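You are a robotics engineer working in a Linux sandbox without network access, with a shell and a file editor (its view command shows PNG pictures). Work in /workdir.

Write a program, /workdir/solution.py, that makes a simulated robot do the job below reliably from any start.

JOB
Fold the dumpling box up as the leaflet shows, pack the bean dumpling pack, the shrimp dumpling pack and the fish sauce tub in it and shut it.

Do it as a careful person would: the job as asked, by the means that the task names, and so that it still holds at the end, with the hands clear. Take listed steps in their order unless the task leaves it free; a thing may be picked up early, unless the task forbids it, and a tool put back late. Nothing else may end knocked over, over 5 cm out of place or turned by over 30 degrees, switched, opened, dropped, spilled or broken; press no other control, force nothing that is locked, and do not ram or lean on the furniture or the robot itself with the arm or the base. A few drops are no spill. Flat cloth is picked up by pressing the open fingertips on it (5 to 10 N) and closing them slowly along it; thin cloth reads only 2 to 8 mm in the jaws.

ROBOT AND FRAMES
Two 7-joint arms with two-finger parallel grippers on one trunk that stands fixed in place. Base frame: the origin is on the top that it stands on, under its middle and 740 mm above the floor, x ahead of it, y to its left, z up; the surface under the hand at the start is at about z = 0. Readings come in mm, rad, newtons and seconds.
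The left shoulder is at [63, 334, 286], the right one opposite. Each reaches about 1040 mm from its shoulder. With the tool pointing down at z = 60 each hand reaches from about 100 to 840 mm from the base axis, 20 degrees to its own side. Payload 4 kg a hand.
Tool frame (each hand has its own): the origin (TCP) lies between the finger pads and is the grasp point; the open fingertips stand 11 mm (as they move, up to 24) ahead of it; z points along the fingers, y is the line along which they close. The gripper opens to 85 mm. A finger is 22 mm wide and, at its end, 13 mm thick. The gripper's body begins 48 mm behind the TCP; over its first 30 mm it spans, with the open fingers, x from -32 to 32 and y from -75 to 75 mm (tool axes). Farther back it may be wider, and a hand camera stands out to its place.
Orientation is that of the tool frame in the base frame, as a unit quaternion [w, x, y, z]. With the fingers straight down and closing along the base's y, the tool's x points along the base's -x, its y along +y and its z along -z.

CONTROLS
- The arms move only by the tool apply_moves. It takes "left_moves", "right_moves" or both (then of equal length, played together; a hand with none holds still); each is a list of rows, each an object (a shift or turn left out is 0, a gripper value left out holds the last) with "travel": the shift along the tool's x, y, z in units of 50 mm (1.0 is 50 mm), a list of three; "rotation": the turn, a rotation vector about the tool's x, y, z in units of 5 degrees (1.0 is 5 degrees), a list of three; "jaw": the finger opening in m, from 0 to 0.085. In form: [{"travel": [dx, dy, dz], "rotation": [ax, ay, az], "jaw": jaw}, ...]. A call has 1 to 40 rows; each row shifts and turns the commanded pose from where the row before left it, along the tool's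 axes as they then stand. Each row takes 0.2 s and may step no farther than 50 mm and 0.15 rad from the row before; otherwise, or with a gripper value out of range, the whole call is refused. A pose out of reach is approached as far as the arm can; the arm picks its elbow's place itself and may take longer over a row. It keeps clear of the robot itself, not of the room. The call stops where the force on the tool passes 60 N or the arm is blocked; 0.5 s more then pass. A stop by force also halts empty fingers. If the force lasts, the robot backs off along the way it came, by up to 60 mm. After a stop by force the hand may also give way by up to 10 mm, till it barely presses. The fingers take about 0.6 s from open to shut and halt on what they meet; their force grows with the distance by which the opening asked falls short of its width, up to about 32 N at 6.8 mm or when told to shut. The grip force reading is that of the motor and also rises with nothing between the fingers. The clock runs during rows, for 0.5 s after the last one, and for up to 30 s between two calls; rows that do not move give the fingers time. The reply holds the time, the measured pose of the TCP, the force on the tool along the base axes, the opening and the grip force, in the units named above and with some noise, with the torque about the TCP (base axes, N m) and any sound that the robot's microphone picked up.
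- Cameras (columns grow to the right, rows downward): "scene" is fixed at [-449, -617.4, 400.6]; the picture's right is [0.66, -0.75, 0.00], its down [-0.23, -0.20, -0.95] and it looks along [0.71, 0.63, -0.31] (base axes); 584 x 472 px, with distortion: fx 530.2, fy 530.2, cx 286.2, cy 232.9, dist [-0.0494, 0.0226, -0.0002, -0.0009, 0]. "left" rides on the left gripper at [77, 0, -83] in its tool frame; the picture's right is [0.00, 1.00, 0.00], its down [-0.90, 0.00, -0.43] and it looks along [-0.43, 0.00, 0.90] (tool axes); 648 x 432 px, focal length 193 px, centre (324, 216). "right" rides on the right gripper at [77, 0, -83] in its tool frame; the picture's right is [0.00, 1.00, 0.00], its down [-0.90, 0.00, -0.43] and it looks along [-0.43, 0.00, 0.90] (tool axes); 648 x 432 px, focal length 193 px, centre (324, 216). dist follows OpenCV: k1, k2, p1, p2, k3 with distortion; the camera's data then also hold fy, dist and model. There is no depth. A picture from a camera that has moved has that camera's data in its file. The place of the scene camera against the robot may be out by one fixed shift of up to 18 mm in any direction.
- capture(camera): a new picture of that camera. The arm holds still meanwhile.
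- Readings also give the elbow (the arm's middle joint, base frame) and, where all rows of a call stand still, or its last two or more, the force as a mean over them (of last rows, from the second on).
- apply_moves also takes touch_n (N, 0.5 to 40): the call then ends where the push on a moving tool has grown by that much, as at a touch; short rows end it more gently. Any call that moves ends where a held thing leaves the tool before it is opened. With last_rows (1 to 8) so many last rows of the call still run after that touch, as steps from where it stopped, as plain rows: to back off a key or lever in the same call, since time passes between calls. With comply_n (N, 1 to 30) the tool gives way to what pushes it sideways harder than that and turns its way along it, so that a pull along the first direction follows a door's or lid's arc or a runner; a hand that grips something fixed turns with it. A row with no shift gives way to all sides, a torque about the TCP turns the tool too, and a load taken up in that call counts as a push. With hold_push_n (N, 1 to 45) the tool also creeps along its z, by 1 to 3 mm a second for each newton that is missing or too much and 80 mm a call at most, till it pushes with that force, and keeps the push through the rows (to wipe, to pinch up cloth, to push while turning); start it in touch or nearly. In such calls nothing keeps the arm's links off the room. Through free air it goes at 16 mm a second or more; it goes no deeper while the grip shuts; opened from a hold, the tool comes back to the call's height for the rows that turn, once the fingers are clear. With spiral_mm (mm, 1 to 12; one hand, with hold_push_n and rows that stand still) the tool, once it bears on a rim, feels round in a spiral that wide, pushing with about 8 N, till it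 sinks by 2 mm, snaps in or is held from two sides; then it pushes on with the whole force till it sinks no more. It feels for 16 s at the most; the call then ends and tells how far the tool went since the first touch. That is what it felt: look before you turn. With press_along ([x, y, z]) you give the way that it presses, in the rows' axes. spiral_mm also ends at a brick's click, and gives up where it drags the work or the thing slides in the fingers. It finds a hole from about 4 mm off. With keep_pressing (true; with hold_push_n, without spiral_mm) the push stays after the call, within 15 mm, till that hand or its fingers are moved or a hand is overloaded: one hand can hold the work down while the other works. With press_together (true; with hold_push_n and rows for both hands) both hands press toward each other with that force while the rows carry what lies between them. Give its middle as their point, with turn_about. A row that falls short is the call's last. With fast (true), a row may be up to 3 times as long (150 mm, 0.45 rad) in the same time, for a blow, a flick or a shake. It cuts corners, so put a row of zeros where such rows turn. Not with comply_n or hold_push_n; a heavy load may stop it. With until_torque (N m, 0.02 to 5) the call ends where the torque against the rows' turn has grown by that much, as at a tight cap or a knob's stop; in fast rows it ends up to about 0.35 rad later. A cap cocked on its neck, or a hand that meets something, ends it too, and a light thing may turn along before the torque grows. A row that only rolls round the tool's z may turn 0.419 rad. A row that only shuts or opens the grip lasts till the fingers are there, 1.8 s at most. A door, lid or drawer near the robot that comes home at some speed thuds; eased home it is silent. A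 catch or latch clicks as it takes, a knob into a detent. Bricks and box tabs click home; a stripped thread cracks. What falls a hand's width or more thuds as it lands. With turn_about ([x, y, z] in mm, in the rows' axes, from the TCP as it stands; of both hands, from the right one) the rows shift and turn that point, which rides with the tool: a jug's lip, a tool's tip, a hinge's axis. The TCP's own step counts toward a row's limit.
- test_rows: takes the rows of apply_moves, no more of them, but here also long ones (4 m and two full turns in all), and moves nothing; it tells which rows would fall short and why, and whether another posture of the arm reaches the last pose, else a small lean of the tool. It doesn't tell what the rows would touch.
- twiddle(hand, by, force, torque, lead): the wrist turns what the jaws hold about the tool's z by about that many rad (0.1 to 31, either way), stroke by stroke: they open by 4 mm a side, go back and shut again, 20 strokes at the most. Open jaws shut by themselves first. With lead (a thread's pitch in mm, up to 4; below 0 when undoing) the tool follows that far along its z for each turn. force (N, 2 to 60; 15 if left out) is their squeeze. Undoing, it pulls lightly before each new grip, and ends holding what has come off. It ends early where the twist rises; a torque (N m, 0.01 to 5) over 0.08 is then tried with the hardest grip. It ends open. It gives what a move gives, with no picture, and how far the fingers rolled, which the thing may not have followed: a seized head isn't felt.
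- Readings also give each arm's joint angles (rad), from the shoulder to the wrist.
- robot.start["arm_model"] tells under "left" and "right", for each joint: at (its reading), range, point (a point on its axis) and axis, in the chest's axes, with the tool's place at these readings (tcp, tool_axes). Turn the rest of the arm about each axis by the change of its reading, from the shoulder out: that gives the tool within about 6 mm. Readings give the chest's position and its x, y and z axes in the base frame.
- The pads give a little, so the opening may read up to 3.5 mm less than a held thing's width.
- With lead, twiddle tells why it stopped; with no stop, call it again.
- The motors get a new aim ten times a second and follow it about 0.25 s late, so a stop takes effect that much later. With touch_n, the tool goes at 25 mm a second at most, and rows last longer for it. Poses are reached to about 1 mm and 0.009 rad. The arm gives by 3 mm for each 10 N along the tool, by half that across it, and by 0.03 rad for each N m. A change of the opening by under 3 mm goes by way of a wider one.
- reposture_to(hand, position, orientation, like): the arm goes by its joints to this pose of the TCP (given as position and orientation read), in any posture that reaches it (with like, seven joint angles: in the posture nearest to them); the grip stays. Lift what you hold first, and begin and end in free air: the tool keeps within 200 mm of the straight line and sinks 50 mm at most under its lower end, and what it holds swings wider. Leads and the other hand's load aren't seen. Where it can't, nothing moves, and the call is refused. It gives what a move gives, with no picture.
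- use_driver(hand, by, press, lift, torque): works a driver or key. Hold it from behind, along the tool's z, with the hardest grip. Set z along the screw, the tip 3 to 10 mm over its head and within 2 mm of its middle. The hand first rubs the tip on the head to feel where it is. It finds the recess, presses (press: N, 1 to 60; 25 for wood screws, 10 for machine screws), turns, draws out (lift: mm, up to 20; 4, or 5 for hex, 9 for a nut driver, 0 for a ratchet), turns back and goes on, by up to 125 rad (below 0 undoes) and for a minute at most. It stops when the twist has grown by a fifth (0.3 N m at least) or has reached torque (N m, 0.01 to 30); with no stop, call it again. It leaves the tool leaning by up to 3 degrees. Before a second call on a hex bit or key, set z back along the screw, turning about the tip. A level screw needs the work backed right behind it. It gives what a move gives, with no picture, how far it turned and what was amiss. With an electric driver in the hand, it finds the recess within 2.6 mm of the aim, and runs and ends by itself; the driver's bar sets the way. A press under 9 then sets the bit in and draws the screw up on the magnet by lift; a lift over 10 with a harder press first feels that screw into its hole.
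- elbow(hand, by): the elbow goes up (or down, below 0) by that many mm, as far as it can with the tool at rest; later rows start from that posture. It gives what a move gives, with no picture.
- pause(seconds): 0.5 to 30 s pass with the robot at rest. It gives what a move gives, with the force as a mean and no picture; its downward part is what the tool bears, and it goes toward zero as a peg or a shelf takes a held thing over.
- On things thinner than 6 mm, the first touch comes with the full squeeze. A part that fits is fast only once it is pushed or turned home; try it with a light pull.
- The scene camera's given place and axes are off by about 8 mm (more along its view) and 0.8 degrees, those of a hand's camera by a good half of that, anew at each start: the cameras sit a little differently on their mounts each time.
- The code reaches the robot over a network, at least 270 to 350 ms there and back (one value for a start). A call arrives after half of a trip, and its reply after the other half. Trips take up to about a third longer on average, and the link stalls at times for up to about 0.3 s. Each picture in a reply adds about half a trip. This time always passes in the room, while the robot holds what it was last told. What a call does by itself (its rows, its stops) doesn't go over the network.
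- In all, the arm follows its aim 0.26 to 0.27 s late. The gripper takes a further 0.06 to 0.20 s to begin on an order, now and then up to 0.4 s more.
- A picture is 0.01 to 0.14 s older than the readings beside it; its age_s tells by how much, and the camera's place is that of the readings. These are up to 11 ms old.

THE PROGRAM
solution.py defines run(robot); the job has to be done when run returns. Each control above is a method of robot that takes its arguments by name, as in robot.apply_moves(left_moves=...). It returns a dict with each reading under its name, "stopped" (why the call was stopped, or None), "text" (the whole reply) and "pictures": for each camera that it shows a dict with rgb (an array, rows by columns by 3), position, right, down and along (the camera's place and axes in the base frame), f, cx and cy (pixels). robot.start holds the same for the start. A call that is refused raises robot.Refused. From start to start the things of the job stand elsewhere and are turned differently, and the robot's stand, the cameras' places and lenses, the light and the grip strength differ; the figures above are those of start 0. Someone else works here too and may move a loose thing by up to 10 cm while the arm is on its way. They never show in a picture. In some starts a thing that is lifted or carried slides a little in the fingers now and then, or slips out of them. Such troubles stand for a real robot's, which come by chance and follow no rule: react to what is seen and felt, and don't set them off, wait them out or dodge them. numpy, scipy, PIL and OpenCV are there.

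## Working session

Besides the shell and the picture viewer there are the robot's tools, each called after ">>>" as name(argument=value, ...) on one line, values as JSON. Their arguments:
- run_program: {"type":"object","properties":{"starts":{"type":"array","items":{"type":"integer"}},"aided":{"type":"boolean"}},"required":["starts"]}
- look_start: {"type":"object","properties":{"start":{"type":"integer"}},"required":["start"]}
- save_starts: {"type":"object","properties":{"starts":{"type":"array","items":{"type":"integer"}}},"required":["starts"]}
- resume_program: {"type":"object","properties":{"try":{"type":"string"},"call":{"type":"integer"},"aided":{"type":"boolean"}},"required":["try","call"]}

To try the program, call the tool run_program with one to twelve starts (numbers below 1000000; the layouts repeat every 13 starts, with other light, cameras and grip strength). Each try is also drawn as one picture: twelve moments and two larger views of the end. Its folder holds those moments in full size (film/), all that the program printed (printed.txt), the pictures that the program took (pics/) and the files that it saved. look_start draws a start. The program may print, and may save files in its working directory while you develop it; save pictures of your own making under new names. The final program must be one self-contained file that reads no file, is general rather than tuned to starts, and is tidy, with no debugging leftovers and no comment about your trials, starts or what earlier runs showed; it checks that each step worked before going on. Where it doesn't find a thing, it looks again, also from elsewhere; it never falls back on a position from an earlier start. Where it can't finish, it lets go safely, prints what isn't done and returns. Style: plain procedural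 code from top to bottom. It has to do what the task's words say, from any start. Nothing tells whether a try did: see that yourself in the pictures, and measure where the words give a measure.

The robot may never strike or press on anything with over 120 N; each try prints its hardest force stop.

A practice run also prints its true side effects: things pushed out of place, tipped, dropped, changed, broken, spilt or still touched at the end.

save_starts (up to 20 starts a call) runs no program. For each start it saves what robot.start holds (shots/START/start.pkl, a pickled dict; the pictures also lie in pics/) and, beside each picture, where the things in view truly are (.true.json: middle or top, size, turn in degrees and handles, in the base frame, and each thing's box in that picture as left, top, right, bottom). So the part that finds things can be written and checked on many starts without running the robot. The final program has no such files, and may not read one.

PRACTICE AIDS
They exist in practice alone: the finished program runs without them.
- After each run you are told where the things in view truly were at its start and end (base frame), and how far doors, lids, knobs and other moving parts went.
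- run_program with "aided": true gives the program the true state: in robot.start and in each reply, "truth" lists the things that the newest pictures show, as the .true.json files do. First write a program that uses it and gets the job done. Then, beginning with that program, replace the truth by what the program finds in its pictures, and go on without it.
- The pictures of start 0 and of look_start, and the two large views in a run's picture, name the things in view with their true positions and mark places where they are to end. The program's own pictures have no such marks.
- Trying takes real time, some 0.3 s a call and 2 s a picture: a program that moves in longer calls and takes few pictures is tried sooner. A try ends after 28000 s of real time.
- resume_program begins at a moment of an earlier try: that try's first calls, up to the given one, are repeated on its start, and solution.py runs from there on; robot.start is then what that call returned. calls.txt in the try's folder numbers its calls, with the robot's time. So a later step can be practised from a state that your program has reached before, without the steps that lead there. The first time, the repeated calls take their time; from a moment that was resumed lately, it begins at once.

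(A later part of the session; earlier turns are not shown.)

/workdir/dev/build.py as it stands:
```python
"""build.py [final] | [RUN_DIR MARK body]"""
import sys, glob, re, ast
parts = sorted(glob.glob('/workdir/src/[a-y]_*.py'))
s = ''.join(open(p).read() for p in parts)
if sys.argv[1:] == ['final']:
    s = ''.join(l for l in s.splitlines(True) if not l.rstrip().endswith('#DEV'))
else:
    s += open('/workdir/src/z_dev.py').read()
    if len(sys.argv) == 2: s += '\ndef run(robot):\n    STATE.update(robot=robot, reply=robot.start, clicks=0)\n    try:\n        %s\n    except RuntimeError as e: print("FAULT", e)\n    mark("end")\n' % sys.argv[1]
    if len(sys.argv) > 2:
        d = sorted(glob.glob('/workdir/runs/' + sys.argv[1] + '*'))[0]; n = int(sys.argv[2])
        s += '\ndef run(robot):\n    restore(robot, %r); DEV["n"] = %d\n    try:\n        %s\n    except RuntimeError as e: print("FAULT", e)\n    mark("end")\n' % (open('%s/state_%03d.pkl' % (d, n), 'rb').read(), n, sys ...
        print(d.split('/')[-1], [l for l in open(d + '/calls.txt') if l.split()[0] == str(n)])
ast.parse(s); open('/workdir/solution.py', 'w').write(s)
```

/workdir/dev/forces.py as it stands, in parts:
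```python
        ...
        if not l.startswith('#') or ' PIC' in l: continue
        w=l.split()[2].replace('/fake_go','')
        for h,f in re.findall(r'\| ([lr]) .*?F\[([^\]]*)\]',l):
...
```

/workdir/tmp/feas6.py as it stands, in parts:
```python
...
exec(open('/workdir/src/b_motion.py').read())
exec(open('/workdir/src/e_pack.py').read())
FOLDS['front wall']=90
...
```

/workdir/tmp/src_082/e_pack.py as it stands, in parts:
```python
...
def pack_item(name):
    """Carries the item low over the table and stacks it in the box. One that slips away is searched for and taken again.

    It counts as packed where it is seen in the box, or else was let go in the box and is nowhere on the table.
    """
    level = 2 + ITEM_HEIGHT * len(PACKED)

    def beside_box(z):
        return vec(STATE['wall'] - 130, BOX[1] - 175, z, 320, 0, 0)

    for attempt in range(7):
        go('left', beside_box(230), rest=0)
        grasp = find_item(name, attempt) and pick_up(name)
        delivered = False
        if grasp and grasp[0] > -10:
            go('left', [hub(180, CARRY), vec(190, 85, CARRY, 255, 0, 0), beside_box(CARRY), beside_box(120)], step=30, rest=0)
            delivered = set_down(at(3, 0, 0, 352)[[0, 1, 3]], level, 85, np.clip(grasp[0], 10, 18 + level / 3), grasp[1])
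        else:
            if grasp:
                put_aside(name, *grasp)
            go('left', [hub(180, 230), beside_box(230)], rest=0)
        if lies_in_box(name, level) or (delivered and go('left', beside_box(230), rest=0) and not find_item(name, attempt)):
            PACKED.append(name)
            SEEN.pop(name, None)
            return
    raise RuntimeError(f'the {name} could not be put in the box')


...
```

```bash
cd /workdir && awk '/MARK.*pack_items/{f=1} /MARK.*crease_wings/{f=0} f' runs/086_start1084/log.txt | sed -E 's/ (bw|fw|lbe|lfe|liw|llw|low|lwt|rbe|rfe|riw|rlw|row|rwt|l|tf)=-?[0-9]+//g; s/pack_items\/pack_item\///; s/\/fake_go//; s/B\[[^]]*\] y-?[0-9]+ t[0-9]+//' | grep -E "PIC|\['|grasp |on side" | cut -c1-190 | head -48
```

```text
#215 PIC find_item ('bean', [21.0, -162.0, 9.0], 168.0, 0) ('shri', [146.0, -169.0, 9.0], 118.0, 0) ('fish', [162.0, -319.0, 9.0], 122.0, 0)
  >> grasp -0.10000000000000142 [  22.4 -161.3   24.1  168.7    6.9   -1.4] 7 54
  >> grasp -0.10000000000000142 [  22.4 -161.3   24.1  168.7    6.9   -1.4] 7 54
#217 PIC pick_up ('bean', [21.0, -162.0, 9.0], 168.0, 0) ('shri', [146.0, -169.0, 9.0], 118.0, 0) ('fish', [162.0, -319.0, 9.0], 122.0, 0)
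  >> grasp -0.10000000000000142 [  21.7 -162.8   24.1  168.1    6.8   -1.4] 7 54
#223 t561 fake_go  | l [-259.7 -316.7   59.3] e[-184.3 -142.1  -60.7] F[ 0.1  0.4 -0.3] g46.5 ['stopped in row 11 (left hand): the held thing left the tool; the commanded pose is now the mea
#227 PIC lies_in_box ('bean', [183.0, -49.0, 9.0], -161.0, 0) ('shri', [146.0, -169.0, 9.0], 118.0, 0) ('fish', [162.0, -319.0, 9.0], 122.0, 0)
#229 PIC lies_in_box ('bean', [183.0, -49.0, 9.0], -161.0, 0) ('shri', [146.0, -169.0, 9.0], 118.0, 0) ('fish', [162.0, -319.0, 9.0], 122.0, 0)
#232 PIC find_item ('bean', [183.0, -49.0, 9.0], -161.0, 0) ('shri', [146.0, -169.0, 9.0], 118.0, 0) ('fish', [162.0, -319.0, 9.0], 122.0, 0)
  >> grasp -0.10000000000000142 [180.5 -51.9  24.1  14.   -6.8  -1.7] 7 54
  >> grasp -0.10000000000000142 [180.5 -51.9  24.1  14.   -6.8  -1.7] 7 54
#234 PIC pick_up ('bean', [183.0, -49.0, 9.0], -161.0, 0) ('shri', [146.0, -169.0, 9.0], 118.0, 0) ('fish', [162.0, -319.0, 9.0], 122.0, 0)
  >> grasp -0.10000000000000142 [180.4 -49.4  24.1  18.4  -6.6  -2.2] 7 54
#240 t611 fake_go  | l [-203.9 -236.6   60. ] e[-128.6  -61.9  -60. ] F[ 0.3 -0.2  0.8] g46.0 ['stopped in row 35 (left hand): the held thing left the tool; the commanded pose is now the mea
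#244 PIC lies_in_box ('bean', [189.0, 52.0, 9.0], 61.0, 0) ('shri', [146.0, -169.0, 9.0], 118.0, 0) ('fish', [162.0, -319.0, 9.0], 122.0, 0)
#246 PIC lies_in_box ('bean', [189.0, 52.0, 9.0], 61.0, 0) ('shri', [146.0, -169.0, 9.0], 118.0, 0) ('fish', [162.0, -319.0, 9.0], 122.0, 0)
#249 PIC find_item ('bean', [189.0, 52.0, 9.0], 61.0, 0) ('shri', [146.0, -169.0, 9.0], 118.0, 0) ('fish', [162.0, -319.0, 9.0], 122.0, 0)
  >> grasp -0.10000000000000142 [189.2  48.8  24.1  59.9  -3.5  -6.1] 7 54
  >> grasp -0.10000000000000142 [189.2  48.8  24.1  59.9  -3.5  -6.1] 7 54
#251 PIC pick_up ('bean', [189.0, 52.0, 9.0], 61.0, 0) ('shri', [146.0, -169.0, 9.0], 118.0, 0) ('fish', [162.0, -319.0, 9.0], 122.0, 0)
  >> grasp -0.10000000000000142 [186.6  51.1  24.1  60.3  -3.5  -6.1] 7 54
#257 t661 fake_go  | l [-184.2 -227.1   58.7] e[-108.9  -52.3  -61.3] F[ 0.1 -0.9  0. ] g46.5 ['stopped in row 30 (left hand): the held thing left the tool; the commanded pose is now the mea
#261 PIC lies_in_box ('bean', [191.0, 71.0, 9.0], -112.0, 0) ('shri', [146.0, -169.0, 9.0], 118.0, 0) ('fish', [162.0, -319.0, 9.0], 122.0, 0)
#263 PIC lies_in_box ('bean', [191.0, 71.0, 9.0], -112.0, 0) ('shri', [146.0, -169.0, 9.0], 118.0, 0) ('fish', [162.0, -319.0, 9.0], 122.0, 0)
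#266 PIC find_item ('bean', [191.0, 71.0, 9.0], -112.0, 0) ('shri', [146.0, -169.0, 9.0], 118.0, 0) ('fish', [162.0, -319.0, 9.0], 122.0, 0)
  >> grasp -0.10000000000000142 [190.9  67.2  24.1  66.8  -2.8  -6.4] 7 54
  >> grasp -0.10000000000000142 [190.9  67.2  24.1  66.8  -2.8  -6.4] 7 54
#268 PIC pick_up ('bean', [191.0, 71.0, 9.0], -112.0, 0) ('shri', [146.0, -169.0, 9.0], 118.0, 0) ('fish', [162.0, -319.0, 9.0], 122.0, 0)
  >> grasp -0.10000000000000142 [189.5  69.4  24.1  68.2  -2.6  -6.5] 7 54
#274 t709 fake_go  | l [-258.8 -295.1   60.1] e[-183.4 -120.5  -59.9] F[0.6 0.1 0.3] g46.4 ['stopped in row 24 (left hand): the held thing left the tool; the commanded pose is now the measur
#278 PIC lies_in_box ('bean', [183.0, -28.0, 9.0], 27.0, 0) ('shri', [146.0, -169.0, 9.0], 118.0, 0) ('fish', [162.0, -319.0, 9.0], 122.0, 0)
#280 PIC lies_in_box ('bean', [183.0, -28.0, 9.0], 27.0, 0) ('shri', [146.0, -169.0, 9.0], 118.0, 0) ('fish', [162.0, -319.0, 9.0], 122.0, 0)
#284 PIC find_item ('bean', [183.0, -28.0, 9.0], 27.0, 0) ('shri', [146.0, -169.0, 9.0], 118.0, 0) ('fish', [162.0, -319.0, 9.0], 122.0, 0)
  >> grasp -0.10000000000000142 [180.1 -27.5  24.1  26.6  -6.3  -3.1] 7 54
  >> grasp -0.10000000000000142 [180.1 -27.5  24.1  26.6  -6.3  -3.1] 7 54
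#286 PIC pick_up ('bean', [183.0, -28.0, 9.0], 27.0, 0) ('shri', [146.0, -169.0, 9.0], 118.0, 0) ('fish', [162.0, -319.0, 9.0], 122.0, 0)
  >> grasp -0.10000000000000142 [182.1 -28.5  24.1  26.6  -6.3  -3.1] 7 54
#296 t771 fake/set_down  | l [ 0.2  0.2 30.1] e[ 0.6 -0.3  3.6] F[ 0.   0.3 -0.5] g53.5 ['stopped in row 6 (left hand): the force on the tool changed by as much as was asked; the commanded p
#300 PIC lies_in_box ('bean', [449.0, 346.0, 11.0], -8.0, 0) ('shri', [146.0, -169.0, 9.0], 118.0, 0) ('fish', [162.0, -319.0, 9.0], 122.0, 0)
#304 PIC find_item ('bean', [449.0, 346.0, 11.0], -8.0, 0) ('shri', [146.0, -169.0, 9.0], 118.0, 0) ('fish', [162.0, -319.0, 9.0], 122.0, 0)
  >> grasp -0.10000000000000142 [ 143.7 -167.5   24.1  -63.4   -3.1    6.3] 7 54
  >> grasp -0.10000000000000142 [ 143.7 -167.5   24.1  -63.4   -3.1    6.3] 7 54
#306 PIC pick_up ('bean', [449.0, 346.0, 11.0], -8.0, 0) ('shri', [146.0, -169.0, 9.0], 118.0, 0) ('fish', [162.0, -319.0, 9.0], 122.0, 0)
  >> grasp -0.10000000000000142 [ 144.3 -166.7   24.1  -63.4   -3.1    6.3] 7 54
#320 PIC lies_in_box ('bean', [449.0, 346.0, 11.0], -8.0, 0) ('shri', [448.0, 345.0, 28.0], 173.0, 0) ('fish', [162.0, -319.0, 9.0], 122.0, 0)
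#324 PIC find_item ('bean', [449.0, 346.0, 11.0], -8.0, 0) ('shri', [448.0, 345.0, 28.0], 173.0, 0) ('fish', [162.0, -319.0, 9.0], 122.0, 0)
  >> grasp 0.8999999999999986 [ 166.6 -319.7   26.6  165.    12.6   -3.4] 13 44
  >> grasp 0.8999999999999986 [ 166.6 -319.7   26.6  165.    12.6   -3.4] 13 44
```

```bash
cd /workdir && sed -i 's/    for attempt in range(7):\n        go(.left., beside_box/XX/' src/e_pack.py && python3 - <<'E'
p='/workdir/src/e_pack.py'; s=open(p).read()
assert s.count("for attempt in range(7):")==1
open(p,'w').write(s.replace("for attempt in range(7):","for attempt in range(10):"))
E
python3 dev/build.py final && cp solution.py tmp/final_087.py && rm -rf tmp/src_087 && cp -r src tmp/src_087 && python3 - <<'E'
import ast,re,collections
s=open('/workdir/solution.py').read(); t=ast.parse(s)
names=collections.Counter(n.id for n in ast.walk(t) if isinstance(n,ast.Name))
print('unused',[f.name for f in ast.walk(t) if isinstance(f,ast.FunctionDef) and not names[f.name]])
print(len(s.splitlines()),'lines; max',max(map(len,s.splitlines())), re.findall(r'DEV|trace|truth|open\(|pickle',s))
E
python3 -m pyflakes solution.py 2>/dev/null
```

```text
unused ['run']
1241 lines; max 134 []
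```

>>> run_program(starts=[7000,7001,7002,7003,7004,7005,7006,7007,7008,7009,7010,7011])

```text
start 7000: the program ran to its end; ended at 887 s after 389 calls; force stops 0; side effects: none; picture: runs/087_start7000/film.png
truly, at the start (base frame, mm): dumpling box middle [188.0, 171.0, 1.0], turned -80.0 degrees; bean dumpling pack middle [177.0, -291.0, 9.0], turned 169.0 degrees; dumpling box inside top [192.0, 172.0, 2.0], turned -80.0 degrees; shrimp dumpling pack middle [179.0, -102.0, 9.0], turned 48.0 degrees; fish sauce tub middle [183.0, -201.0, 9.0], turned 3.0 degrees; leaflet middle [380.0, -281.0, 133.0], turned -92.0 degrees; dumpling box right lid wing middle [377.0, 99.0, 1.0], turned to 0.0 degrees (shut 90.0, open 0.0); dumpling box right back ear middle [290.0, 80.0, 1.0], turned to 0.0 degrees (shut 90.0, open 0.0); dumpling box lid middle [359.0, 201.0, 1.0], turned to -0.0 degrees (shut 90.0, open 0.0); dumpling box back wall middle [274.0, 186.0, 1.0], turned to -0.0 degrees (shut 90.0, open 0.0); dumpling box tuck flap middle [441.0, 215.0, 1.0], turned to -0.0 degrees (shut 90.0, open 0.0); dumpling box right outer wall middle [208.0, 53.0, 1.0], turned to -0.0 degrees (shut 90.0, open 0.0); dumpling box right wall top middle [214.0, 17.0, 1.0], turned to 0.0 degrees (shut 90.0, open 0.0); dumpling box right inner wall middle [220.0, -18.0, 1.0], turned to 0.0 degrees (shut 90.0, open 0.0); dumpling box left lid wing middle [342.0, 302.0, 1.0], turned to 0.0 degrees (shut 90.0, open 0.0); dumpling box left back ear middle [254.0, 291.0, 1.0], turned to 0.0 degrees (shut 90.0, open 0.0)
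truly, at the end (base frame, mm): dumpling box left wall top middle [445.0, 429.0, 69.0], turned to 90.4 degrees (shut 90.0, open 0.0); dumpling box lid middle [447.0, 345.0, 68.0], turned to 90.7 degrees (shut 90.0, open 0.0); dumpling box left lid wing middle [446.0, 419.0, 43.0], turned to 98.8 degrees (shut 90.0, open 0.0); dumpling box tuck flap middle [394.0, 345.0, 37.0], turned to 88.9 degrees (shut 90.0, open 0.0); dumpling box front wall middle [392.0, 345.0, 35.0], turned to 90.3 degrees (shut 90.0, open 0.0); dumpling box left inner wall middle [445.0, 426.0, 36.0], turned to 89.0 degrees (shut 90.0, open 0.0); dumpling box left outer wall middle [445.0, 431.0, 35.0], turned to 89.6 degrees (shut 90.0, open 0.0); dumpling box right wall top middle [446.0, 261.0, 69.0], turned to 90.1 degrees (shut 90.0, open 0.0); dumpling box back wall middle [499.0, 345.0, 35.0], turned to 90.0 degrees (shut 90.0, open 0.0); dumpling box right lid wing middle [446.0, 270.0, 43.0], turned to 95.5 degrees (shut 90.0, open 0.0); dumpling box right inner wall middle [446.0, 264.0, 36.0], turned to 89.3 degrees (shut 90.0, open 0.0); dumpling box right outer wall middle [446.0, 259.0, 35.0], turned to 89.6 degrees (shut 90.0, open 0.0)
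truly, parts that move: dumpling box right lid wing turns from 90 (shut) to 0 (open) degrees: 0 at the start, 0 to 172 on the way, 95.5 at the end; dumpling box right back ear turns from 90 (shut) to 0 (open) degrees: 0 at the start, 0 to 172 on the way, 89.5 at the end; dumpling box lid turns from 90 (shut) to 0 (open) degrees: -0 at the start, -2.1 to 90.8 on the way, 90.7 at the end; dumpling box back wall turns from 90 (shut) to 0 (open) degrees: -0 at the start, -0 to 90.1 on the way, 90 at the end; dumpling box tuck flap turns from 90 (shut) to 0 (open) degrees: -0 at the start, -0 to 113.2 on the way, 88.9 at the end; dumpling box right outer wall turns from 90 (shut) to 0 (open) degrees: -0 at the start, -0.1 to 90.4 on the way, 89.6 at the end; dumpling box right wall top turns from 90 (shut) to 0 (open) degrees: 0 at the start, 0 to 103 on the way, 90.1 at the end; dumpling box right inner wall turns from 90 (shut) to 0 (open) degrees: 0 at the start, 0 to 102.1 on the way, 89.3 at the end
The box is folded, packed and shut.

start 7001: the program ran to its end; ended at 852 s after 366 calls; force stops 0; side effects: none; picture: runs/087_start7001/film.png
truly, at the start (base frame, mm): dumpling box middle [93.0, 166.0, 1.0], turned -87.0 degrees; bean dumpling pack middle [34.0, -218.0, 9.0], turned 121.0 degrees; dumpling box inside top [97.0, 166.0, 2.0], turned -87.0 degrees; shrimp dumpling pack middle [172.0, -230.0, 9.0], turned -20.0 degrees; fish sauce tub middle [198.0, -25.0, 9.0], turned -121.0 degrees; dumpling box tuck flap middle [350.0, 180.0, 1.0], turned to -0.0 degrees (shut 90.0, open 0.0); leaflet middle [355.0, -297.0, 133.0], turned -93.0 degrees; dumpling box lid middle [267.0, 175.0, 1.0], turned to -0.0 degrees (shut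 90.0, open 0.0); dumpling box left lid wing middle [262.0, 278.0, 1.0], turned to 0.0 degrees (shut 90.0, open 0.0); dumpling box right lid wing middle [273.0, 72.0, 1.0], turned to 0.0 degrees (shut 90.0, open 0.0); dumpling box back wall middle [181.0, 171.0, 1.0], turned to -0.0 degrees (shut 90.0, open 0.0); dumpling box left back ear middle [173.0, 277.0, 1.0], turned to 0.0 degrees (shut 90.0, open 0.0); dumpling box right back ear middle [185.0, 64.0, 1.0], turned to 0.0 degrees (shut 90.0, open 0.0); dumpling box right inner wall middle [104.0, -26.0, 1.0], turned to 0.0 degrees (shut 90.0, open 0.0); dumpling box left outer wall middle [87.0, 286.0, 1.0], turned to -0.0 degrees (shut 90.0, open 0.0); dumpling box right wall top middle [102.0, 10.0, 1.0], turned to 0.0 degrees (shut 90.0, open 0.0)
truly, at the end (base frame, mm): dumpling box left wall top middle [444.0, 432.0, 69.0], turned to 92.0 degrees (shut 90.0, open 0.0); dumpling box lid middle [446.0, 349.0, 69.0], turned to 90.7 degrees (shut 90.0, open 0.0); dumpling box tuck flap middle [394.0, 349.0, 38.0], turned to 88.9 degrees (shut 90.0, open 0.0); dumpling box left lid wing middle [446.0, 424.0, 44.0], turned to 95.4 degrees (shut 90.0, open 0.0); dumpling box front wall middle [391.0, 349.0, 35.0], turned to 90.1 degrees (shut 90.0, open 0.0); dumpling box left inner wall middle [444.0, 430.0, 35.0], turned to 87.4 degrees (shut 90.0, open 0.0); dumpling box left outer wall middle [444.0, 435.0, 35.0], turned to 89.6 degrees (shut 90.0, open 0.0); dumpling box right wall top middle [445.0, 265.0, 69.0], turned to 89.0 degrees (shut 90.0, open 0.0); dumpling box back wall middle [498.0, 349.0, 35.0], turned to 89.2 degrees (shut 90.0, open 0.0); dumpling box right lid wing middle [446.0, 274.0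, 44.0], turned to 95.4 degrees (shut 90.0, open 0.0); dumpling box right inner wall middle [445.0, 268.0, 36.0], turned to 90.4 degrees (shut 90.0, open 0.0); dumpling box right outer wall middle [445.0, 263.0, 35.0], turned to 89.6 degrees (shut 90.0, open 0.0)
truly, parts that move: dumpling box tuck flap turns from 90 (shut) to 0 (open) degrees: -0 at the start, -0 to 113.6 on the way, 88.9 at the end; dumpling box lid turns from 90 (shut) to 0 (open) degrees: -0 at the start, -1.5 to 90.7 on the way, 90.7 at the end; dumpling box left lid wing turns from 90 (shut) to 0 (open) degrees: 0 at the start, 0 to 172 on the way, 95.4 at the end; dumpling box right lid wing turns from 90 (shut) to 0 (open) degrees: 0 at the start, 0 to 172 on the way, 95.4 at the end; dumpling box back wall turns from 90 (shut) to 0 (open) degrees: -0 at the start, -0.1 to 90.1 on the way, 89.2 at the end; dumpling box left back ear turns from 90 (shut) to 0 (open) degrees: 0 at the start, 0 to 172 on the way, 89.5 at the end; dumpling box right back ear turns from 90 (shut) to 0 (open) degrees: 0 at the start, 0 to 172 on the way, 89.5 at the end; dumpling box right inner wall turns from 90 (shut) to 0 (open) degrees: 0 at the start, 0 to 105.5 on the way, 90.4 at the end
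The box is folded, packed and shut.

start 7002: the program ran to its end; ended at 845 s after 348 calls; force stops 0; side effects: none; picture: runs/087_start7002/film.png
truly, at the start (base frame, mm): dumpling box middle [74.0, 175.0, 1.0], turned -97.0 degrees; bean dumpling pack middle [161.0, -211.0, 9.0], turned 97.0 degrees; dumpling box inside top [78.0, 174.0, 2.0], turned -97.0 degrees; shrimp dumpling pack middle [18.0, -190.0, 9.0], turned 109.0 degrees; fish sauce tub middle [140.0, -99.0, 9.0], turned 84.0 degrees; leaflet middle [387.0, -250.0, 133.0], turned -93.0 degrees; dumpling box tuck flap middle [329.0, 142.0, 1.0], turned to -0.0 degrees (shut 90.0, open 0.0); dumpling box left lid wing middle [260.0, 255.0, 1.0], turned to 0.0 degrees (shut 90.0, open 0.0); dumpling box lid middle [247.0, 153.0, 1.0], turned to -0.0 degrees (shut 90.0, open 0.0); dumpling box right lid wing middle [234.0, 50.0, 1.0], turned to 0.0 degrees (shut 90.0, open 0.0); dumpling box left back ear middle [173.0, 270.0, 1.0], turned to 0.0 degrees (shut 90.0, open 0.0); dumpling box back wall middle [161.0, 164.0, 1.0], turned to -0.0 degrees (shut 90.0, open 0.0); dumpling box right back ear middle [146.0, 58.0, 1.0], turned to 0.0 degrees (shut 90.0, open 0.0)
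truly, at the end (base frame, mm): dumpling box left wall top middle [446.0, 428.0, 69.0], turned to 90.9 degrees (shut 90.0, open 0.0); dumpling box lid middle [447.0, 345.0, 69.0], turned to 90.1 degrees (shut 90.0, open 0.0); dumpling box left lid wing middle [446.0, 418.0, 44.0], turned to 99.0 degrees (shut 90.0, open 0.0); dumpling box tuck flap middle [394.0, 345.0, 38.0], turned to 89.5 degrees (shut 90.0, open 0.0); dumpling box front wall middle [392.0, 345.0, 35.0], turned to 90.2 degrees (shut 90.0, open 0.0); dumpling box left inner wall middle [446.0, 426.0, 36.0], turned to 88.5 degrees (shut 90.0, open 0.0); dumpling box left outer wall middle [446.0, 431.0, 35.0], turned to 89.6 degrees (shut 90.0, open 0.0); dumpling box right wall top middle [446.0, 261.0, 69.0], turned to 89.7 degrees (shut 90.0, open 0.0); dumpling box back wall middle [499.0, 345.0, 35.0], turned to 90.0 degrees (shut 90.0, open 0.0); dumpling box right lid wing middle [446.0, 270.0, 43.0], turned to 95.7 degrees (shut 90.0, open 0.0); dumpling box right inner wall middle [446.0, 264.0, 36.0], turned to 89.7 degrees (shut 90.0, open 0.0); dumpling box right outer wall middle [446.0, 259.0, 35.0], turned to 89.6 degrees (shut 90.0, open 0.0); leaflet middle [387.0, -250.0, 133.0], turned -93.0 degrees
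truly, parts that move: dumpling box tuck flap turns from 90 (shut) to 0 (open) degrees: -0 at the start, -0 to 110.4 on the way, 89.5 at the end; dumpling box left lid wing turns from 90 (shut) to 0 (open) degrees: 0 at the start, 0 to 172 on the way, 99 at the end; dumpling box lid turns from 90 (shut) to 0 (open) degrees: -0 at the start, -1.9 to 90.1 on the way, 90.1 at the end; dumpling box right lid wing turns from 90 (shut) to 0 (open) degrees: 0 at the start, 0 to 172 on the way, 95.7 at the end; dumpling box left back ear turns from 90 (shut) to 0 (open) degrees: 0 at the start, 0 to 172 on the way, 89.5 at the end; dumpling box back wall turns from 90 (shut) to 0 (open) degrees: -0 at the start, -0.1 to 90.1 on the way, 90 at the end; dumpling box right back ear turns from 90 (shut) to 0 (open) degrees: 0 at the start, 0 to 172 on the way, 89.5 at the end; dumpling box right inner wall turns from 90 (shut) to 0 (open) degrees: 0 at the start, 0 to 103.9 on the way, 89.7 at the end
The box is folded, packed and shut.

start 7003: the program ran to its end; ended at 853 s after 366 calls; force stops 0; side effects: none; picture: runs/087_start7003/film.png
truly, at the start (base frame, mm): dumpling box middle [150.0, 163.0, 1.0], turned -70.0 degrees; bean dumpling pack middle [8.0, -183.0, 9.0], turned -171.0 degrees; dumpling box inside top [154.0, 165.0, 2.0], turned -70.0 degrees; shrimp dumpling pack middle [190.0, -103.0, 9.0], turned 21.0 degrees; fish sauce tub middle [102.0, -209.0, 9.0], turned 138.0 degrees; leaflet middle [370.0, -218.0, 133.0], turned -92.0 degrees; dumpling box tuck flap middle [391.0, 252.0, 1.0], turned to -0.0 degrees (shut 90.0, open 0.0); dumpling box right lid wing middle [349.0, 126.0, 1.0], turned to 0.0 degrees (shut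 90.0, open 0.0); dumpling box lid middle [313.0, 223.0, 1.0], turned to -0.0 degrees (shut 90.0, open 0.0); dumpling box right back ear middle [268.0, 92.0, 1.0], turned to 0.0 degrees (shut 90.0, open 0.0); dumpling box back wall middle [232.0, 193.0, 1.0], turned to -0.0 degrees (shut 90.0, open 0.0); dumpling box left lid wing middle [278.0, 320.0, 1.0], turned to 0.0 degrees (shut 90.0, open 0.0); dumpling box right inner wall middle [216.0, -17.0, 1.0], turned to 0.0 degrees (shut 90.0, open 0.0); dumpling box right wall top middle [204.0, 16.0, 1.0], turned to 0.0 degrees (shut 90.0, open 0.0); dumpling box left back ear middle [194.0, 293.0, 1.0], turned to 0.0 degrees (shut 90.0, open 0.0); dumpling box right outer wall middle [191.0, 50.0, 1.0], turned to -0.0 degrees (shut 90.0, open 0.0)
truly, at the end (base frame, mm): dumpling box left wall top middle [445.0, 434.0, 69.0], turned to 90.6 degrees (shut 90.0, open 0.0); dumpling box lid middle [446.0, 350.0, 68.0], turned to 90.6 degrees (shut 90.0, open 0.0); dumpling box left lid wing middle [446.0, 424.0, 43.0], turned to 98.7 degrees (shut 90.0, open 0.0); dumpling box tuck flap middle [394.0, 350.0, 37.0], turned to 89.0 degrees (shut 90.0, open 0.0); dumpling box front wall middle [392.0, 350.0, 35.0], turned to 90.2 degrees (shut 90.0, open 0.0); dumpling box left inner wall middle [445.0, 431.0, 36.0], turned to 88.8 degrees (shut 90.0, open 0.0); dumpling box left outer wall middle [445.0, 436.0, 35.0], turned to 89.6 degrees (shut 90.0, open 0.0); dumpling box right wall top middle [445.0, 266.0, 69.0], turned to 89.8 degrees (shut 90.0, open 0.0); dumpling box back wall middle [499.0, 350.0, 35.0], turned to 90.0 degrees (shut 90.0, open 0.0); dumpling box right lid wing middle [446.0, 275.0, 43.0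], turned to 95.6 degrees (shut 90.0, open 0.0); dumpling box right inner wall middle [445.0, 269.0, 36.0], turned to 89.6 degrees (shut 90.0, open 0.0); dumpling box right outer wall middle [445.0, 264.0, 35.0], turned to 89.6 degrees (shut 90.0, open 0.0); leaflet middle [370.0, -218.0, 133.0], turned -92.0 degrees
truly, parts that move: dumpling box tuck flap turns from 90 (shut) to 0 (open) degrees: -0 at the start, -0 to 112.7 on the way, 89 at the end; dumpling box right lid wing turns from 90 (shut) to 0 (open) degrees: 0 at the start, 0 to 172 on the way, 95.6 at the end; dumpling box lid turns from 90 (shut) to 0 (open) degrees: -0 at the start, -1.8 to 90.6 on the way, 90.6 at the end; dumpling box right back ear turns from 90 (shut) to 0 (open) degrees: 0 at the start, 0 to 172 on the way, 89.5 at the end; dumpling box back wall turns from 90 (shut) to 0 (open) degrees: -0 at the start, -0.1 to 90.1 on the way, 90 at the end; dumpling box left lid wing turns from 90 (shut) to 0 (open) degrees: 0 at the start, 0 to 172 on the way, 98.7 at the end; dumpling box right inner wall turns from 90 (shut) to 0 (open) degrees: 0 at the start, 0 to 104.5 on the way, 89.6 at the end; dumpling box right wall top turns from 90 (shut) to 0 (open) degrees: 0 at the start, 0 to 103.4 on the way, 89.8 at the end
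The box is folded, packed and shut.

start 7004: the program ran to its end; ended at 811 s after 346 calls; force stops 0; side effects: none; picture: runs/087_start7004/film.png
truly, at the start (base frame, mm): dumpling box middle [143.0, 151.0, 1.0], turned -105.0 degrees; bean dumpling pack middle [27.0, -220.0, 9.0], turned -80.0 degrees; dumpling box inside top [147.0, 150.0, 2.0], turned -105.0 degrees; shrimp dumpling pack middle [147.0, -188.0, 9.0], turned 92.0 degrees; fish sauce tub middle [236.0, -163.0, 9.0], turned 120.0 degrees; leaflet middle [397.0, -276.0, 133.0], turned -90.0 degrees; dumpling box tuck flap middle [392.0, 85.0, 1.0], turned to -0.0 degrees (shut 90.0, open 0.0); dumpling box lid middle [311.0, 106.0, 1.0], turned to -0.0 degrees (shut 90.0, open 0.0); dumpling box right lid wing middle [285.0, 7.0, 1.0], turned to 0.0 degrees (shut 90.0, open 0.0); dumpling box left lid wing middle [339.0, 206.0, 1.0], turned to 0.0 degrees (shut 90.0, open 0.0); dumpling box back wall middle [228.0, 129.0, 1.0], turned to -0.0 degrees (shut 90.0, open 0.0); dumpling box right back ear middle [199.0, 26.0, 1.0], turned to 0.0 degrees (shut 90.0, open 0.0); dumpling box left back ear middle [254.0, 232.0, 1.0], turned to 0.0 degrees (shut 90.0, open 0.0); dumpling box right outer wall middle [112.0, 36.0, 1.0], turned to -0.0 degrees (shut 90.0, open 0.0); dumpling box left outer wall middle [175.0, 267.0, 1.0], turned to -0.0 degrees (shut 90.0, open 0.0); dumpling box right wall top middle [103.0, 1.0, 1.0], turned to 0.0 degrees (shut 90.0, open 0.0)
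truly, at the end (base frame, mm): dumpling box left wall top middle [445.0, 429.0, 69.0], turned to 91.3 degrees (shut 90.0, open 0.0); dumpling box lid middle [446.0, 345.0, 69.0], turned to 90.1 degrees (shut 90.0, open 0.0); dumpling box tuck flap middle [394.0, 345.0, 38.0], turned to 89.5 degrees (shut 90.0, open 0.0); dumpling box left lid wing middle [445.0, 420.0, 44.0], turned to 95.6 degrees (shut 90.0, open 0.0); dumpling box front wall middle [391.0, 345.0, 35.0], turned to 89.3 degrees (shut 90.0, open 0.0); dumpling box left inner wall middle [445.0, 426.0, 36.0], turned to 88.1 degrees (shut 90.0, open 0.0); dumpling box left outer wall middle [445.0, 431.0, 35.0], turned to 89.6 degrees (shut 90.0, open 0.0); dumpling box right wall top middle [445.0, 261.0, 69.0], turned to 89.4 degrees (shut 90.0, open 0.0); dumpling box right lid wing middle [446.0, 270.0, 44.0], turned to 95.5 degrees (shut 90.0, open 0.0); dumpling box back wall middle [498.0, 345.0, 35.0], turned to 89.9 degrees (shut 90.0, open 0.0); dumpling box right inner wall middle [445.0, 264.0, 36.0], turned to 90.0 degrees (shut 90.0, open 0.0); dumpling box right outer wall middle [445.0, 259.0, 35.0], turned to 89.6 degrees (shut 90.0, open 0.0)
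truly, parts that move: dumpling box tuck flap turns from 90 (shut) to 0 (open) degrees: -0 at the start, -0 to 112.9 on the way, 89.5 at the end; dumpling box lid turns from 90 (shut) to 0 (open) degrees: -0 at the start, -1.2 to 90.1 on the way, 90.1 at the end; dumpling box right lid wing turns from 90 (shut) to 0 (open) degrees: 0 at the start, 0 to 172 on the way, 95.5 at the end; dumpling box left lid wing turns from 90 (shut) to 0 (open) degrees: 0 at the start, 0 to 172 on the way, 95.6 at the end; dumpling box back wall turns from 90 (shut) to 0 (open) degrees: -0 at the start, -0.1 to 90.3 on the way, 89.9 at the end; dumpling box right back ear turns from 90 (shut) to 0 (open) degrees: 0 at the start, 0 to 172 on the way, 89.5 at the end; dumpling box left back ear turns from 90 (shut) to 0 (open) degrees: 0 at the start, 0 to 172 on the way, 89.5 at the end; dumpling box right outer wall turns from 90 (shut) to 0 (open) degrees: -0 at the start, -0.1 to 90.4 on the way, 89.6 at the end
The box is folded, packed and shut.

start 7005: the program ran to its end; ended at 843 s after 357 calls; force stops 0; side effects: none; picture: runs/087_start7005/film.png
truly, at the start (base frame, mm): dumpling box middle [188.0, 205.0, 1.0], turned -79.0 degrees; bean dumpling pack middle [66.0, -217.0, 9.0], turned 157.0 degrees; dumpling box inside top [192.0, 206.0, 2.0], turned -79.0 degrees; shrimp dumpling pack middle [113.0, -58.0, 9.0], turned 48.0 degrees; fish sauce tub middle [206.0, -122.0, 9.0], turned 9.0 degrees; leaflet middle [394.0, -143.0, 133.0], turned -91.0 degrees; dumpling box lid middle [359.0, 238.0, 1.0], turned to -0.0 degrees (shut 90.0, open 0.0); dumpling box tuck flap middle [441.0, 253.0, 1.0], turned to -0.0 degrees (shut 90.0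, open 0.0); dumpling box left lid wing middle [340.0, 339.0, 1.0], turned to 0.0 degrees (shut 90.0, open 0.0); dumpling box back wall middle [274.0, 221.0, 1.0], turned to -0.0 degrees (shut 90.0, open 0.0); dumpling box right lid wing middle [379.0, 137.0, 1.0], turned to 0.0 degrees (shut 90.0, open 0.0); dumpling box left back ear middle [252.0, 326.0, 1.0], turned to 0.0 degrees (shut 90.0, open 0.0); dumpling box right inner wall middle [225.0, 16.0, 1.0], turned to 0.0 degrees (shut 90.0, open 0.0); dumpling box right back ear middle [293.0, 116.0, 1.0], turned to 0.0 degrees (shut 90.0, open 0.0); dumpling box right wall top middle [218.0, 51.0, 1.0], turned to 0.0 degrees (shut 90.0, open 0.0); dumpling box right outer wall middle [211.0, 87.0, 1.0], turned to -0.0 degrees (shut 90.0, open 0.0)
truly, at the end (base frame, mm): dumpling box left wall top middle [442.0, 436.0, 69.0], turned to 91.3 degrees (shut 90.0, open 0.0); dumpling box lid middle [447.0, 352.0, 68.0], turned to 93.8 degrees (shut 90.0, open 0.0); dumpling box tuck flap middle [392.0, 352.0, 37.0], turned to 85.6 degrees (shut 90.0, open 0.0); dumpling box left lid wing middle [446.0, 426.0, 43.0], turned to 98.7 degrees (shut 90.0, open 0.0); dumpling box front wall middle [389.0, 352.0, 35.0], turned to 91.0 degrees (shut 90.0, open 0.0); dumpling box left inner wall middle [442.0, 433.0, 35.0], turned to 88.1 degrees (shut 90.0, open 0.0); dumpling box left outer wall middle [442.0, 438.0, 35.0], turned to 89.6 degrees (shut 90.0, open 0.0); dumpling box right wall top middle [442.0, 268.0, 69.0], turned to 90.2 degrees (shut 90.0, open 0.0); dumpling box back wall middle [497.0, 352.0, 35.0], turned to 86.9 degrees (shut 90.0, open 0.0); dumpling box right lid wing middle [446.0, 277.0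, 43.0], turned to 95.4 degrees (shut 90.0, open 0.0); dumpling box right inner wall middle [442.0, 271.0, 36.0], turned to 89.1 degrees (shut 90.0, open 0.0); dumpling box right outer wall middle [442.0, 266.0, 35.0], turned to 89.6 degrees (shut 90.0, open 0.0); leaflet middle [394.0, -143.0, 133.0], turned -91.0 degrees
truly, parts that move: dumpling box lid turns from 90 (shut) to 0 (open) degrees: -0 at the start, -1.4 to 93.9 on the way, 93.8 at the end; dumpling box tuck flap turns from 90 (shut) to 0 (open) degrees: -0 at the start, -0 to 113.2 on the way, 85.6 at the end; dumpling box left lid wing turns from 90 (shut) to 0 (open) degrees: 0 at the start, 0 to 172 on the way, 98.7 at the end; dumpling box back wall turns from 90 (shut) to 0 (open) degrees: -0 at the start, -0.1 to 90.1 on the way, 86.9 at the end; dumpling box right lid wing turns from 90 (shut) to 0 (open) degrees: 0 at the start, 0 to 172 on the way, 95.4 at the end; dumpling box left back ear turns from 90 (shut) to 0 (open) degrees: 0 at the start, 0 to 172 on the way, 89.5 at the end; dumpling box right inner wall turns from 90 (shut) to 0 (open) degrees: 0 at the start, 0 to 105.4 on the way, 89.1 at the end; dumpling box right back ear turns from 90 (shut) to 0 (open) degrees: 0 at the start, 0 to 172 on the way, 89.5 at the end
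The box is folded, packed and shut.

start 7006: the program ran to its end; ended at 805 s after 344 calls; force stops 0; side effects: none; picture: runs/087_start7006/film.png
truly, at the start (base frame, mm): dumpling box middle [103.0, 153.0, 1.0], turned -83.0 degrees; bean dumpling pack middle [156.0, -285.0, 9.0], turned -176.0 degrees; dumpling box inside top [107.0, 154.0, 2.0], turned -83.0 degrees; shrimp dumpling pack middle [110.0, -155.0, 9.0], turned -179.0 degrees; fish sauce tub middle [203.0, -127.0, 9.0], turned 0.0 degrees; leaflet middle [387.0, -228.0, 133.0], turned -89.0 degrees; dumpling box tuck flap middle [358.0, 185.0, 1.0], turned to -0.0 degrees (shut 90.0, open 0.0); dumpling box lid middle [276.0, 175.0, 1.0], turned to -0.0 degrees (shut 90.0, open 0.0); dumpling box right lid wing middle [289.0, 73.0, 1.0], turned to 0.0 degrees (shut 90.0, open 0.0); dumpling box left lid wing middle [263.0, 277.0, 1.0], turned to 0.0 degrees (shut 90.0, open 0.0); dumpling box back wall middle [190.0, 164.0, 1.0], turned to -0.0 degrees (shut 90.0, open 0.0); dumpling box right back ear middle [202.0, 58.0, 1.0], turned to 0.0 degrees (shut 90.0, open 0.0); dumpling box left back ear middle [175.0, 270.0, 1.0], turned to 0.0 degrees (shut 90.0, open 0.0)
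truly, at the end (base frame, mm): dumpling box left wall top middle [444.0, 427.0, 69.0], turned to 90.1 degrees (shut 90.0, open 0.0); dumpling box lid middle [446.0, 344.0, 68.0], turned to 91.5 degrees (shut 90.0, open 0.0); dumpling box left lid wing middle [446.0, 417.0, 43.0], turned to 98.6 degrees (shut 90.0, open 0.0); dumpling box tuck flap middle [394.0, 344.0, 37.0], turned to 88.1 degrees (shut 90.0, open 0.0); dumpling box front wall middle [391.0, 344.0, 35.0], turned to 90.4 degrees (shut 90.0, open 0.0); dumpling box left inner wall middle [444.0, 424.0, 36.0], turned to 89.2 degrees (shut 90.0, open 0.0); dumpling box left outer wall middle [444.0, 430.0, 35.0], turned to 89.6 degrees (shut 90.0, open 0.0); dumpling box right wall top middle [444.0, 260.0, 69.0], turned to 89.9 degrees (shut 90.0, open 0.0); dumpling box back wall middle [498.0, 344.0, 35.0], turned to 89.2 degrees (shut 90.0, open 0.0); dumpling box right lid wing middle [446.0, 270.0, 43.0], turned to 98.8 degrees (shut 90.0, open 0.0); dumpling box right inner wall middle [444.0, 263.0, 36.0], turned to 89.5 degrees (shut 90.0, open 0.0); dumpling box right outer wall middle [444.0, 258.0, 35.0], turned to 89.6 degrees (shut 90.0, open 0.0); leaflet middle [387.0, -228.0, 133.0], turned -89.0 degrees
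truly, parts that move: dumpling box tuck flap turns from 90 (shut) to 0 (open) degrees: -0 at the start, -0 to 109.7 on the way, 88.1 at the end; dumpling box lid turns from 90 (shut) to 0 (open) degrees: -0 at the start, -1.4 to 91.5 on the way, 91.5 at the end; dumpling box right lid wing turns from 90 (shut) to 0 (open) degrees: 0 at the start, 0 to 172 on the way, 98.8 at the end; dumpling box left lid wing turns from 90 (shut) to 0 (open) degrees: 0 at the start, 0 to 172 on the way, 98.6 at the end; dumpling box back wall turns from 90 (shut) to 0 (open) degrees: -0 at the start, -0.1 to 90.1 on the way, 89.2 at the end; dumpling box right back ear turns from 90 (shut) to 0 (open) degrees: 0 at the start, 0 to 172 on the way, 89.5 at the end; dumpling box left back ear turns from 90 (shut) to 0 (open) degrees: 0 at the start, 0 to 172 on the way, 89.5 at the end; dumpling box right inner wall turns from 90 (shut) to 0 (open) degrees: 0 at the start, 0 to 103.5 on the way, 89.5 at the end
The box is folded, packed and shut.

start 7007: the program ran to its end; ended at 807 s after 346 calls; force stops 0; side effects: none; picture: runs/087_start7007/film.png
truly, at the start (base frame, mm): dumpling box middle [168.0, 161.0, 1.0], turned -90.0 degrees; bean dumpling pack middle [183.0, -280.0, 9.0], turned 75.0 degrees; dumpling box inside top [172.0, 161.0, 2.0], turned -90.0 degrees; shrimp dumpling pack middle [122.0, -185.0, 9.0], turned 179.0 degrees; fish sauce tub middle [15.0, -201.0, 9.0], turned -102.0 degrees; leaflet middle [394.0, -228.0, 133.0], turned -89.0 degrees; dumpling box right lid wing middle [342.0, 58.0, 1.0], turned to 0.0 degrees (shut 90.0, open 0.0); dumpling box lid middle [341.0, 161.0, 1.0], turned to -0.0 degrees (shut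 90.0, open 0.0); dumpling box tuck flap middle [425.0, 162.0, 1.0], turned to -0.0 degrees (shut 90.0, open 0.0); dumpling box right back ear middle [254.0, 54.0, 1.0], turned to 0.0 degrees (shut 90.0, open 0.0); dumpling box back wall middle [255.0, 161.0, 1.0], turned to -0.0 degrees (shut 90.0, open 0.0); dumpling box left lid wing middle [342.0, 264.0, 1.0], turned to 0.0 degrees (shut 90.0, open 0.0); dumpling box right inner wall middle [168.0, -31.0, 1.0], turned to 0.0 degrees (shut 90.0, open 0.0); dumpling box right outer wall middle [168.0, 41.0, 1.0], turned to -0.0 degrees (shut 90.0, open 0.0); dumpling box right wall top middle [168.0, 4.0, 1.0], turned to 0.0 degrees (shut 90.0, open 0.0); dumpling box left back ear middle [253.0, 268.0, 1.0], turned to 0.0 degrees (shut 90.0, open 0.0)
truly, at the end (base frame, mm): dumpling box left wall top middle [445.0, 429.0, 69.0], turned to 90.5 degrees (shut 90.0, open 0.0); dumpling box lid middle [446.0, 346.0, 69.0], turned to 90.5 degrees (shut 90.0, open 0.0); dumpling box left lid wing middle [446.0, 419.0, 43.0], turned to 98.8 degrees (shut 90.0, open 0.0); dumpling box tuck flap middle [394.0, 346.0, 37.0], turned to 89.1 degrees (shut 90.0, open 0.0); dumpling box front wall middle [392.0, 346.0, 35.0], turned to 89.8 degrees (shut 90.0, open 0.0); dumpling box left inner wall middle [445.0, 427.0, 36.0], turned to 88.9 degrees (shut 90.0, open 0.0); dumpling box left outer wall middle [445.0, 432.0, 35.0], turned to 89.6 degrees (shut 90.0, open 0.0); dumpling box right wall top middle [445.0, 262.0, 69.0], turned to 89.4 degrees (shut 90.0, open 0.0); dumpling box back wall middle [499.0, 346.0, 35.0], turned to 90.0 degrees (shut 90.0, open 0.0); dumpling box right lid wing middle [446.0, 271.0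, 43.0], turned to 95.8 degrees (shut 90.0, open 0.0); dumpling box right inner wall middle [445.0, 265.0, 36.0], turned to 90.0 degrees (shut 90.0, open 0.0); dumpling box right outer wall middle [445.0, 260.0, 35.0], turned to 89.6 degrees (shut 90.0, open 0.0); leaflet middle [394.0, -228.0, 133.0], turned -89.0 degrees
truly, parts that move: dumpling box right lid wing turns from 90 (shut) to 0 (open) degrees: 0 at the start, 0 to 172 on the way, 95.8 at the end; dumpling box lid turns from 90 (shut) to 0 (open) degrees: -0 at the start, -1.2 to 90.5 on the way, 90.5 at the end; dumpling box tuck flap turns from 90 (shut) to 0 (open) degrees: -0 at the start, -0 to 113.2 on the way, 89.1 at the end; dumpling box right back ear turns from 90 (shut) to 0 (open) degrees: 0 at the start, 0 to 172 on the way, 89.5 at the end; dumpling box back wall turns from 90 (shut) to 0 (open) degrees: -0 at the start, -0.1 to 90.2 on the way, 90 at the end; dumpling box left lid wing turns from 90 (shut) to 0 (open) degrees: 0 at the start, 0 to 172 on the way, 98.8 at the end; dumpling box right inner wall turns from 90 (shut) to 0 (open) degrees: 0 at the start, 0 to 105.5 on the way, 90 at the end; dumpling box right outer wall turns from 90 (shut) to 0 (open) degrees: -0 at the start, -0.5 to 90.4 on the way, 89.6 at the end
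The box is folded, packed and shut.

start 7008: the program ran to its end; ended at 805 s after 343 calls; force stops 0; side effects: none; picture: runs/087_start7008/film.png
truly, at the start (base frame, mm): dumpling box middle [123.0, 165.0, 1.0], turned -99.0 degrees; bean dumpling pack middle [178.0, -255.0, 9.0], turned 60.0 degrees; dumpling box inside top [127.0, 164.0, 2.0], turned -99.0 degrees; shrimp dumpling pack middle [78.0, -226.0, 9.0], turned 120.0 degrees; fish sauce tub middle [164.0, -104.0, 9.0], turned -105.0 degrees; leaflet middle [355.0, -289.0, 133.0], turned -95.0 degrees; dumpling box tuck flap middle [377.0, 126.0, 1.0], turned to -0.0 degrees (shut 90.0, open 0.0); dumpling box lid middle [295.0, 138.0, 1.0], turned to -0.0 degrees (shut 90.0, open 0.0); dumpling box right lid wing middle [280.0, 36.0, 1.0], turned to 0.0 degrees (shut 90.0, open 0.0); dumpling box left lid wing middle [311.0, 240.0, 1.0], turned to 0.0 degrees (shut 90.0, open 0.0); dumpling box back wall middle [209.0, 151.0, 1.0], turned to -0.0 degrees (shut 90.0, open 0.0); dumpling box right back ear middle [191.0, 46.0, 1.0], turned to 0.0 degrees (shut 90.0, open 0.0); dumpling box left back ear middle [224.0, 258.0, 1.0], turned to 0.0 degrees (shut 90.0, open 0.0); dumpling box right outer wall middle [105.0, 46.0, 1.0], turned to -0.0 degrees (shut 90.0, open 0.0); dumpling box right wall top middle [99.0, 10.0, 1.0], turned to 0.0 degrees (shut 90.0, open 0.0); dumpling box left outer wall middle [141.0, 283.0, 1.0], turned to -0.0 degrees (shut 90.0, open 0.0)
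truly, at the end (base frame, mm): dumpling box left wall top middle [445.0, 429.0, 69.0], turned to 92.6 degrees (shut 90.0, open 0.0); dumpling box lid middle [447.0, 346.0, 68.0], turned to 91.3 degrees (shut 90.0, open 0.0); dumpling box left lid wing middle [447.0, 419.0, 43.0], turned to 98.7 degrees (shut 90.0, open 0.0); dumpling box tuck flap middle [394.0, 346.0, 36.0], turned to 88.3 degrees (shut 90.0, open 0.0); dumpling box front wall middle [392.0, 346.0, 35.0], turned to 89.8 degrees (shut 90.0, open 0.0); dumpling box left inner wall middle [445.0, 426.0, 35.0], turned to 86.8 degrees (shut 90.0, open 0.0); dumpling box left outer wall middle [445.0, 432.0, 35.0], turned to 89.6 degrees (shut 90.0, open 0.0); dumpling box right wall top middle [445.0, 262.0, 69.0], turned to 90.0 degrees (shut 90.0, open 0.0); dumpling box back wall middle [499.0, 346.0, 35.0], turned to 89.8 degrees (shut 90.0, open 0.0); dumpling box right lid wing middle [447.0, 271.0, 43.0], turned to 95.5 degrees (shut 90.0, open 0.0); dumpling box right inner wall middle [445.0, 265.0, 36.0], turned to 89.4 degrees (shut 90.0, open 0.0); dumpling box right outer wall middle [445.0, 260.0, 35.0], turned to 89.6 degrees (shut 90.0, open 0.0)
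truly, parts that move: dumpling box tuck flap turns from 90 (shut) to 0 (open) degrees: -0 at the start, -0 to 113 on the way, 88.3 at the end; dumpling box lid turns from 90 (shut) to 0 (open) degrees: -0 at the start, -1.2 to 91.3 on the way, 91.3 at the end; dumpling box right lid wing turns from 90 (shut) to 0 (open) degrees: 0 at the start, 0 to 172 on the way, 95.5 at the end; dumpling box left lid wing turns from 90 (shut) to 0 (open) degrees: 0 at the start, 0 to 172 on the way, 98.7 at the end; dumpling box back wall turns from 90 (shut) to 0 (open) degrees: -0 at the start, -0.1 to 90.1 on the way, 89.8 at the end; dumpling box right back ear turns from 90 (shut) to 0 (open) degrees: 0 at the start, 0 to 172 on the way, 89.5 at the end; dumpling box left back ear turns from 90 (shut) to 0 (open) degrees: 0 at the start, 0 to 172 on the way, 89.5 at the end; dumpling box right outer wall turns from 90 (shut) to 0 (open) degrees: -0 at the start, -0 to 90.4 on the way, 89.6 at the end
The box is folded, packed and shut.

start 7009: the program ran to its end; ended at 808 s after 343 calls; force stops 0; side effects: none; picture: runs/087_start7009/film.png
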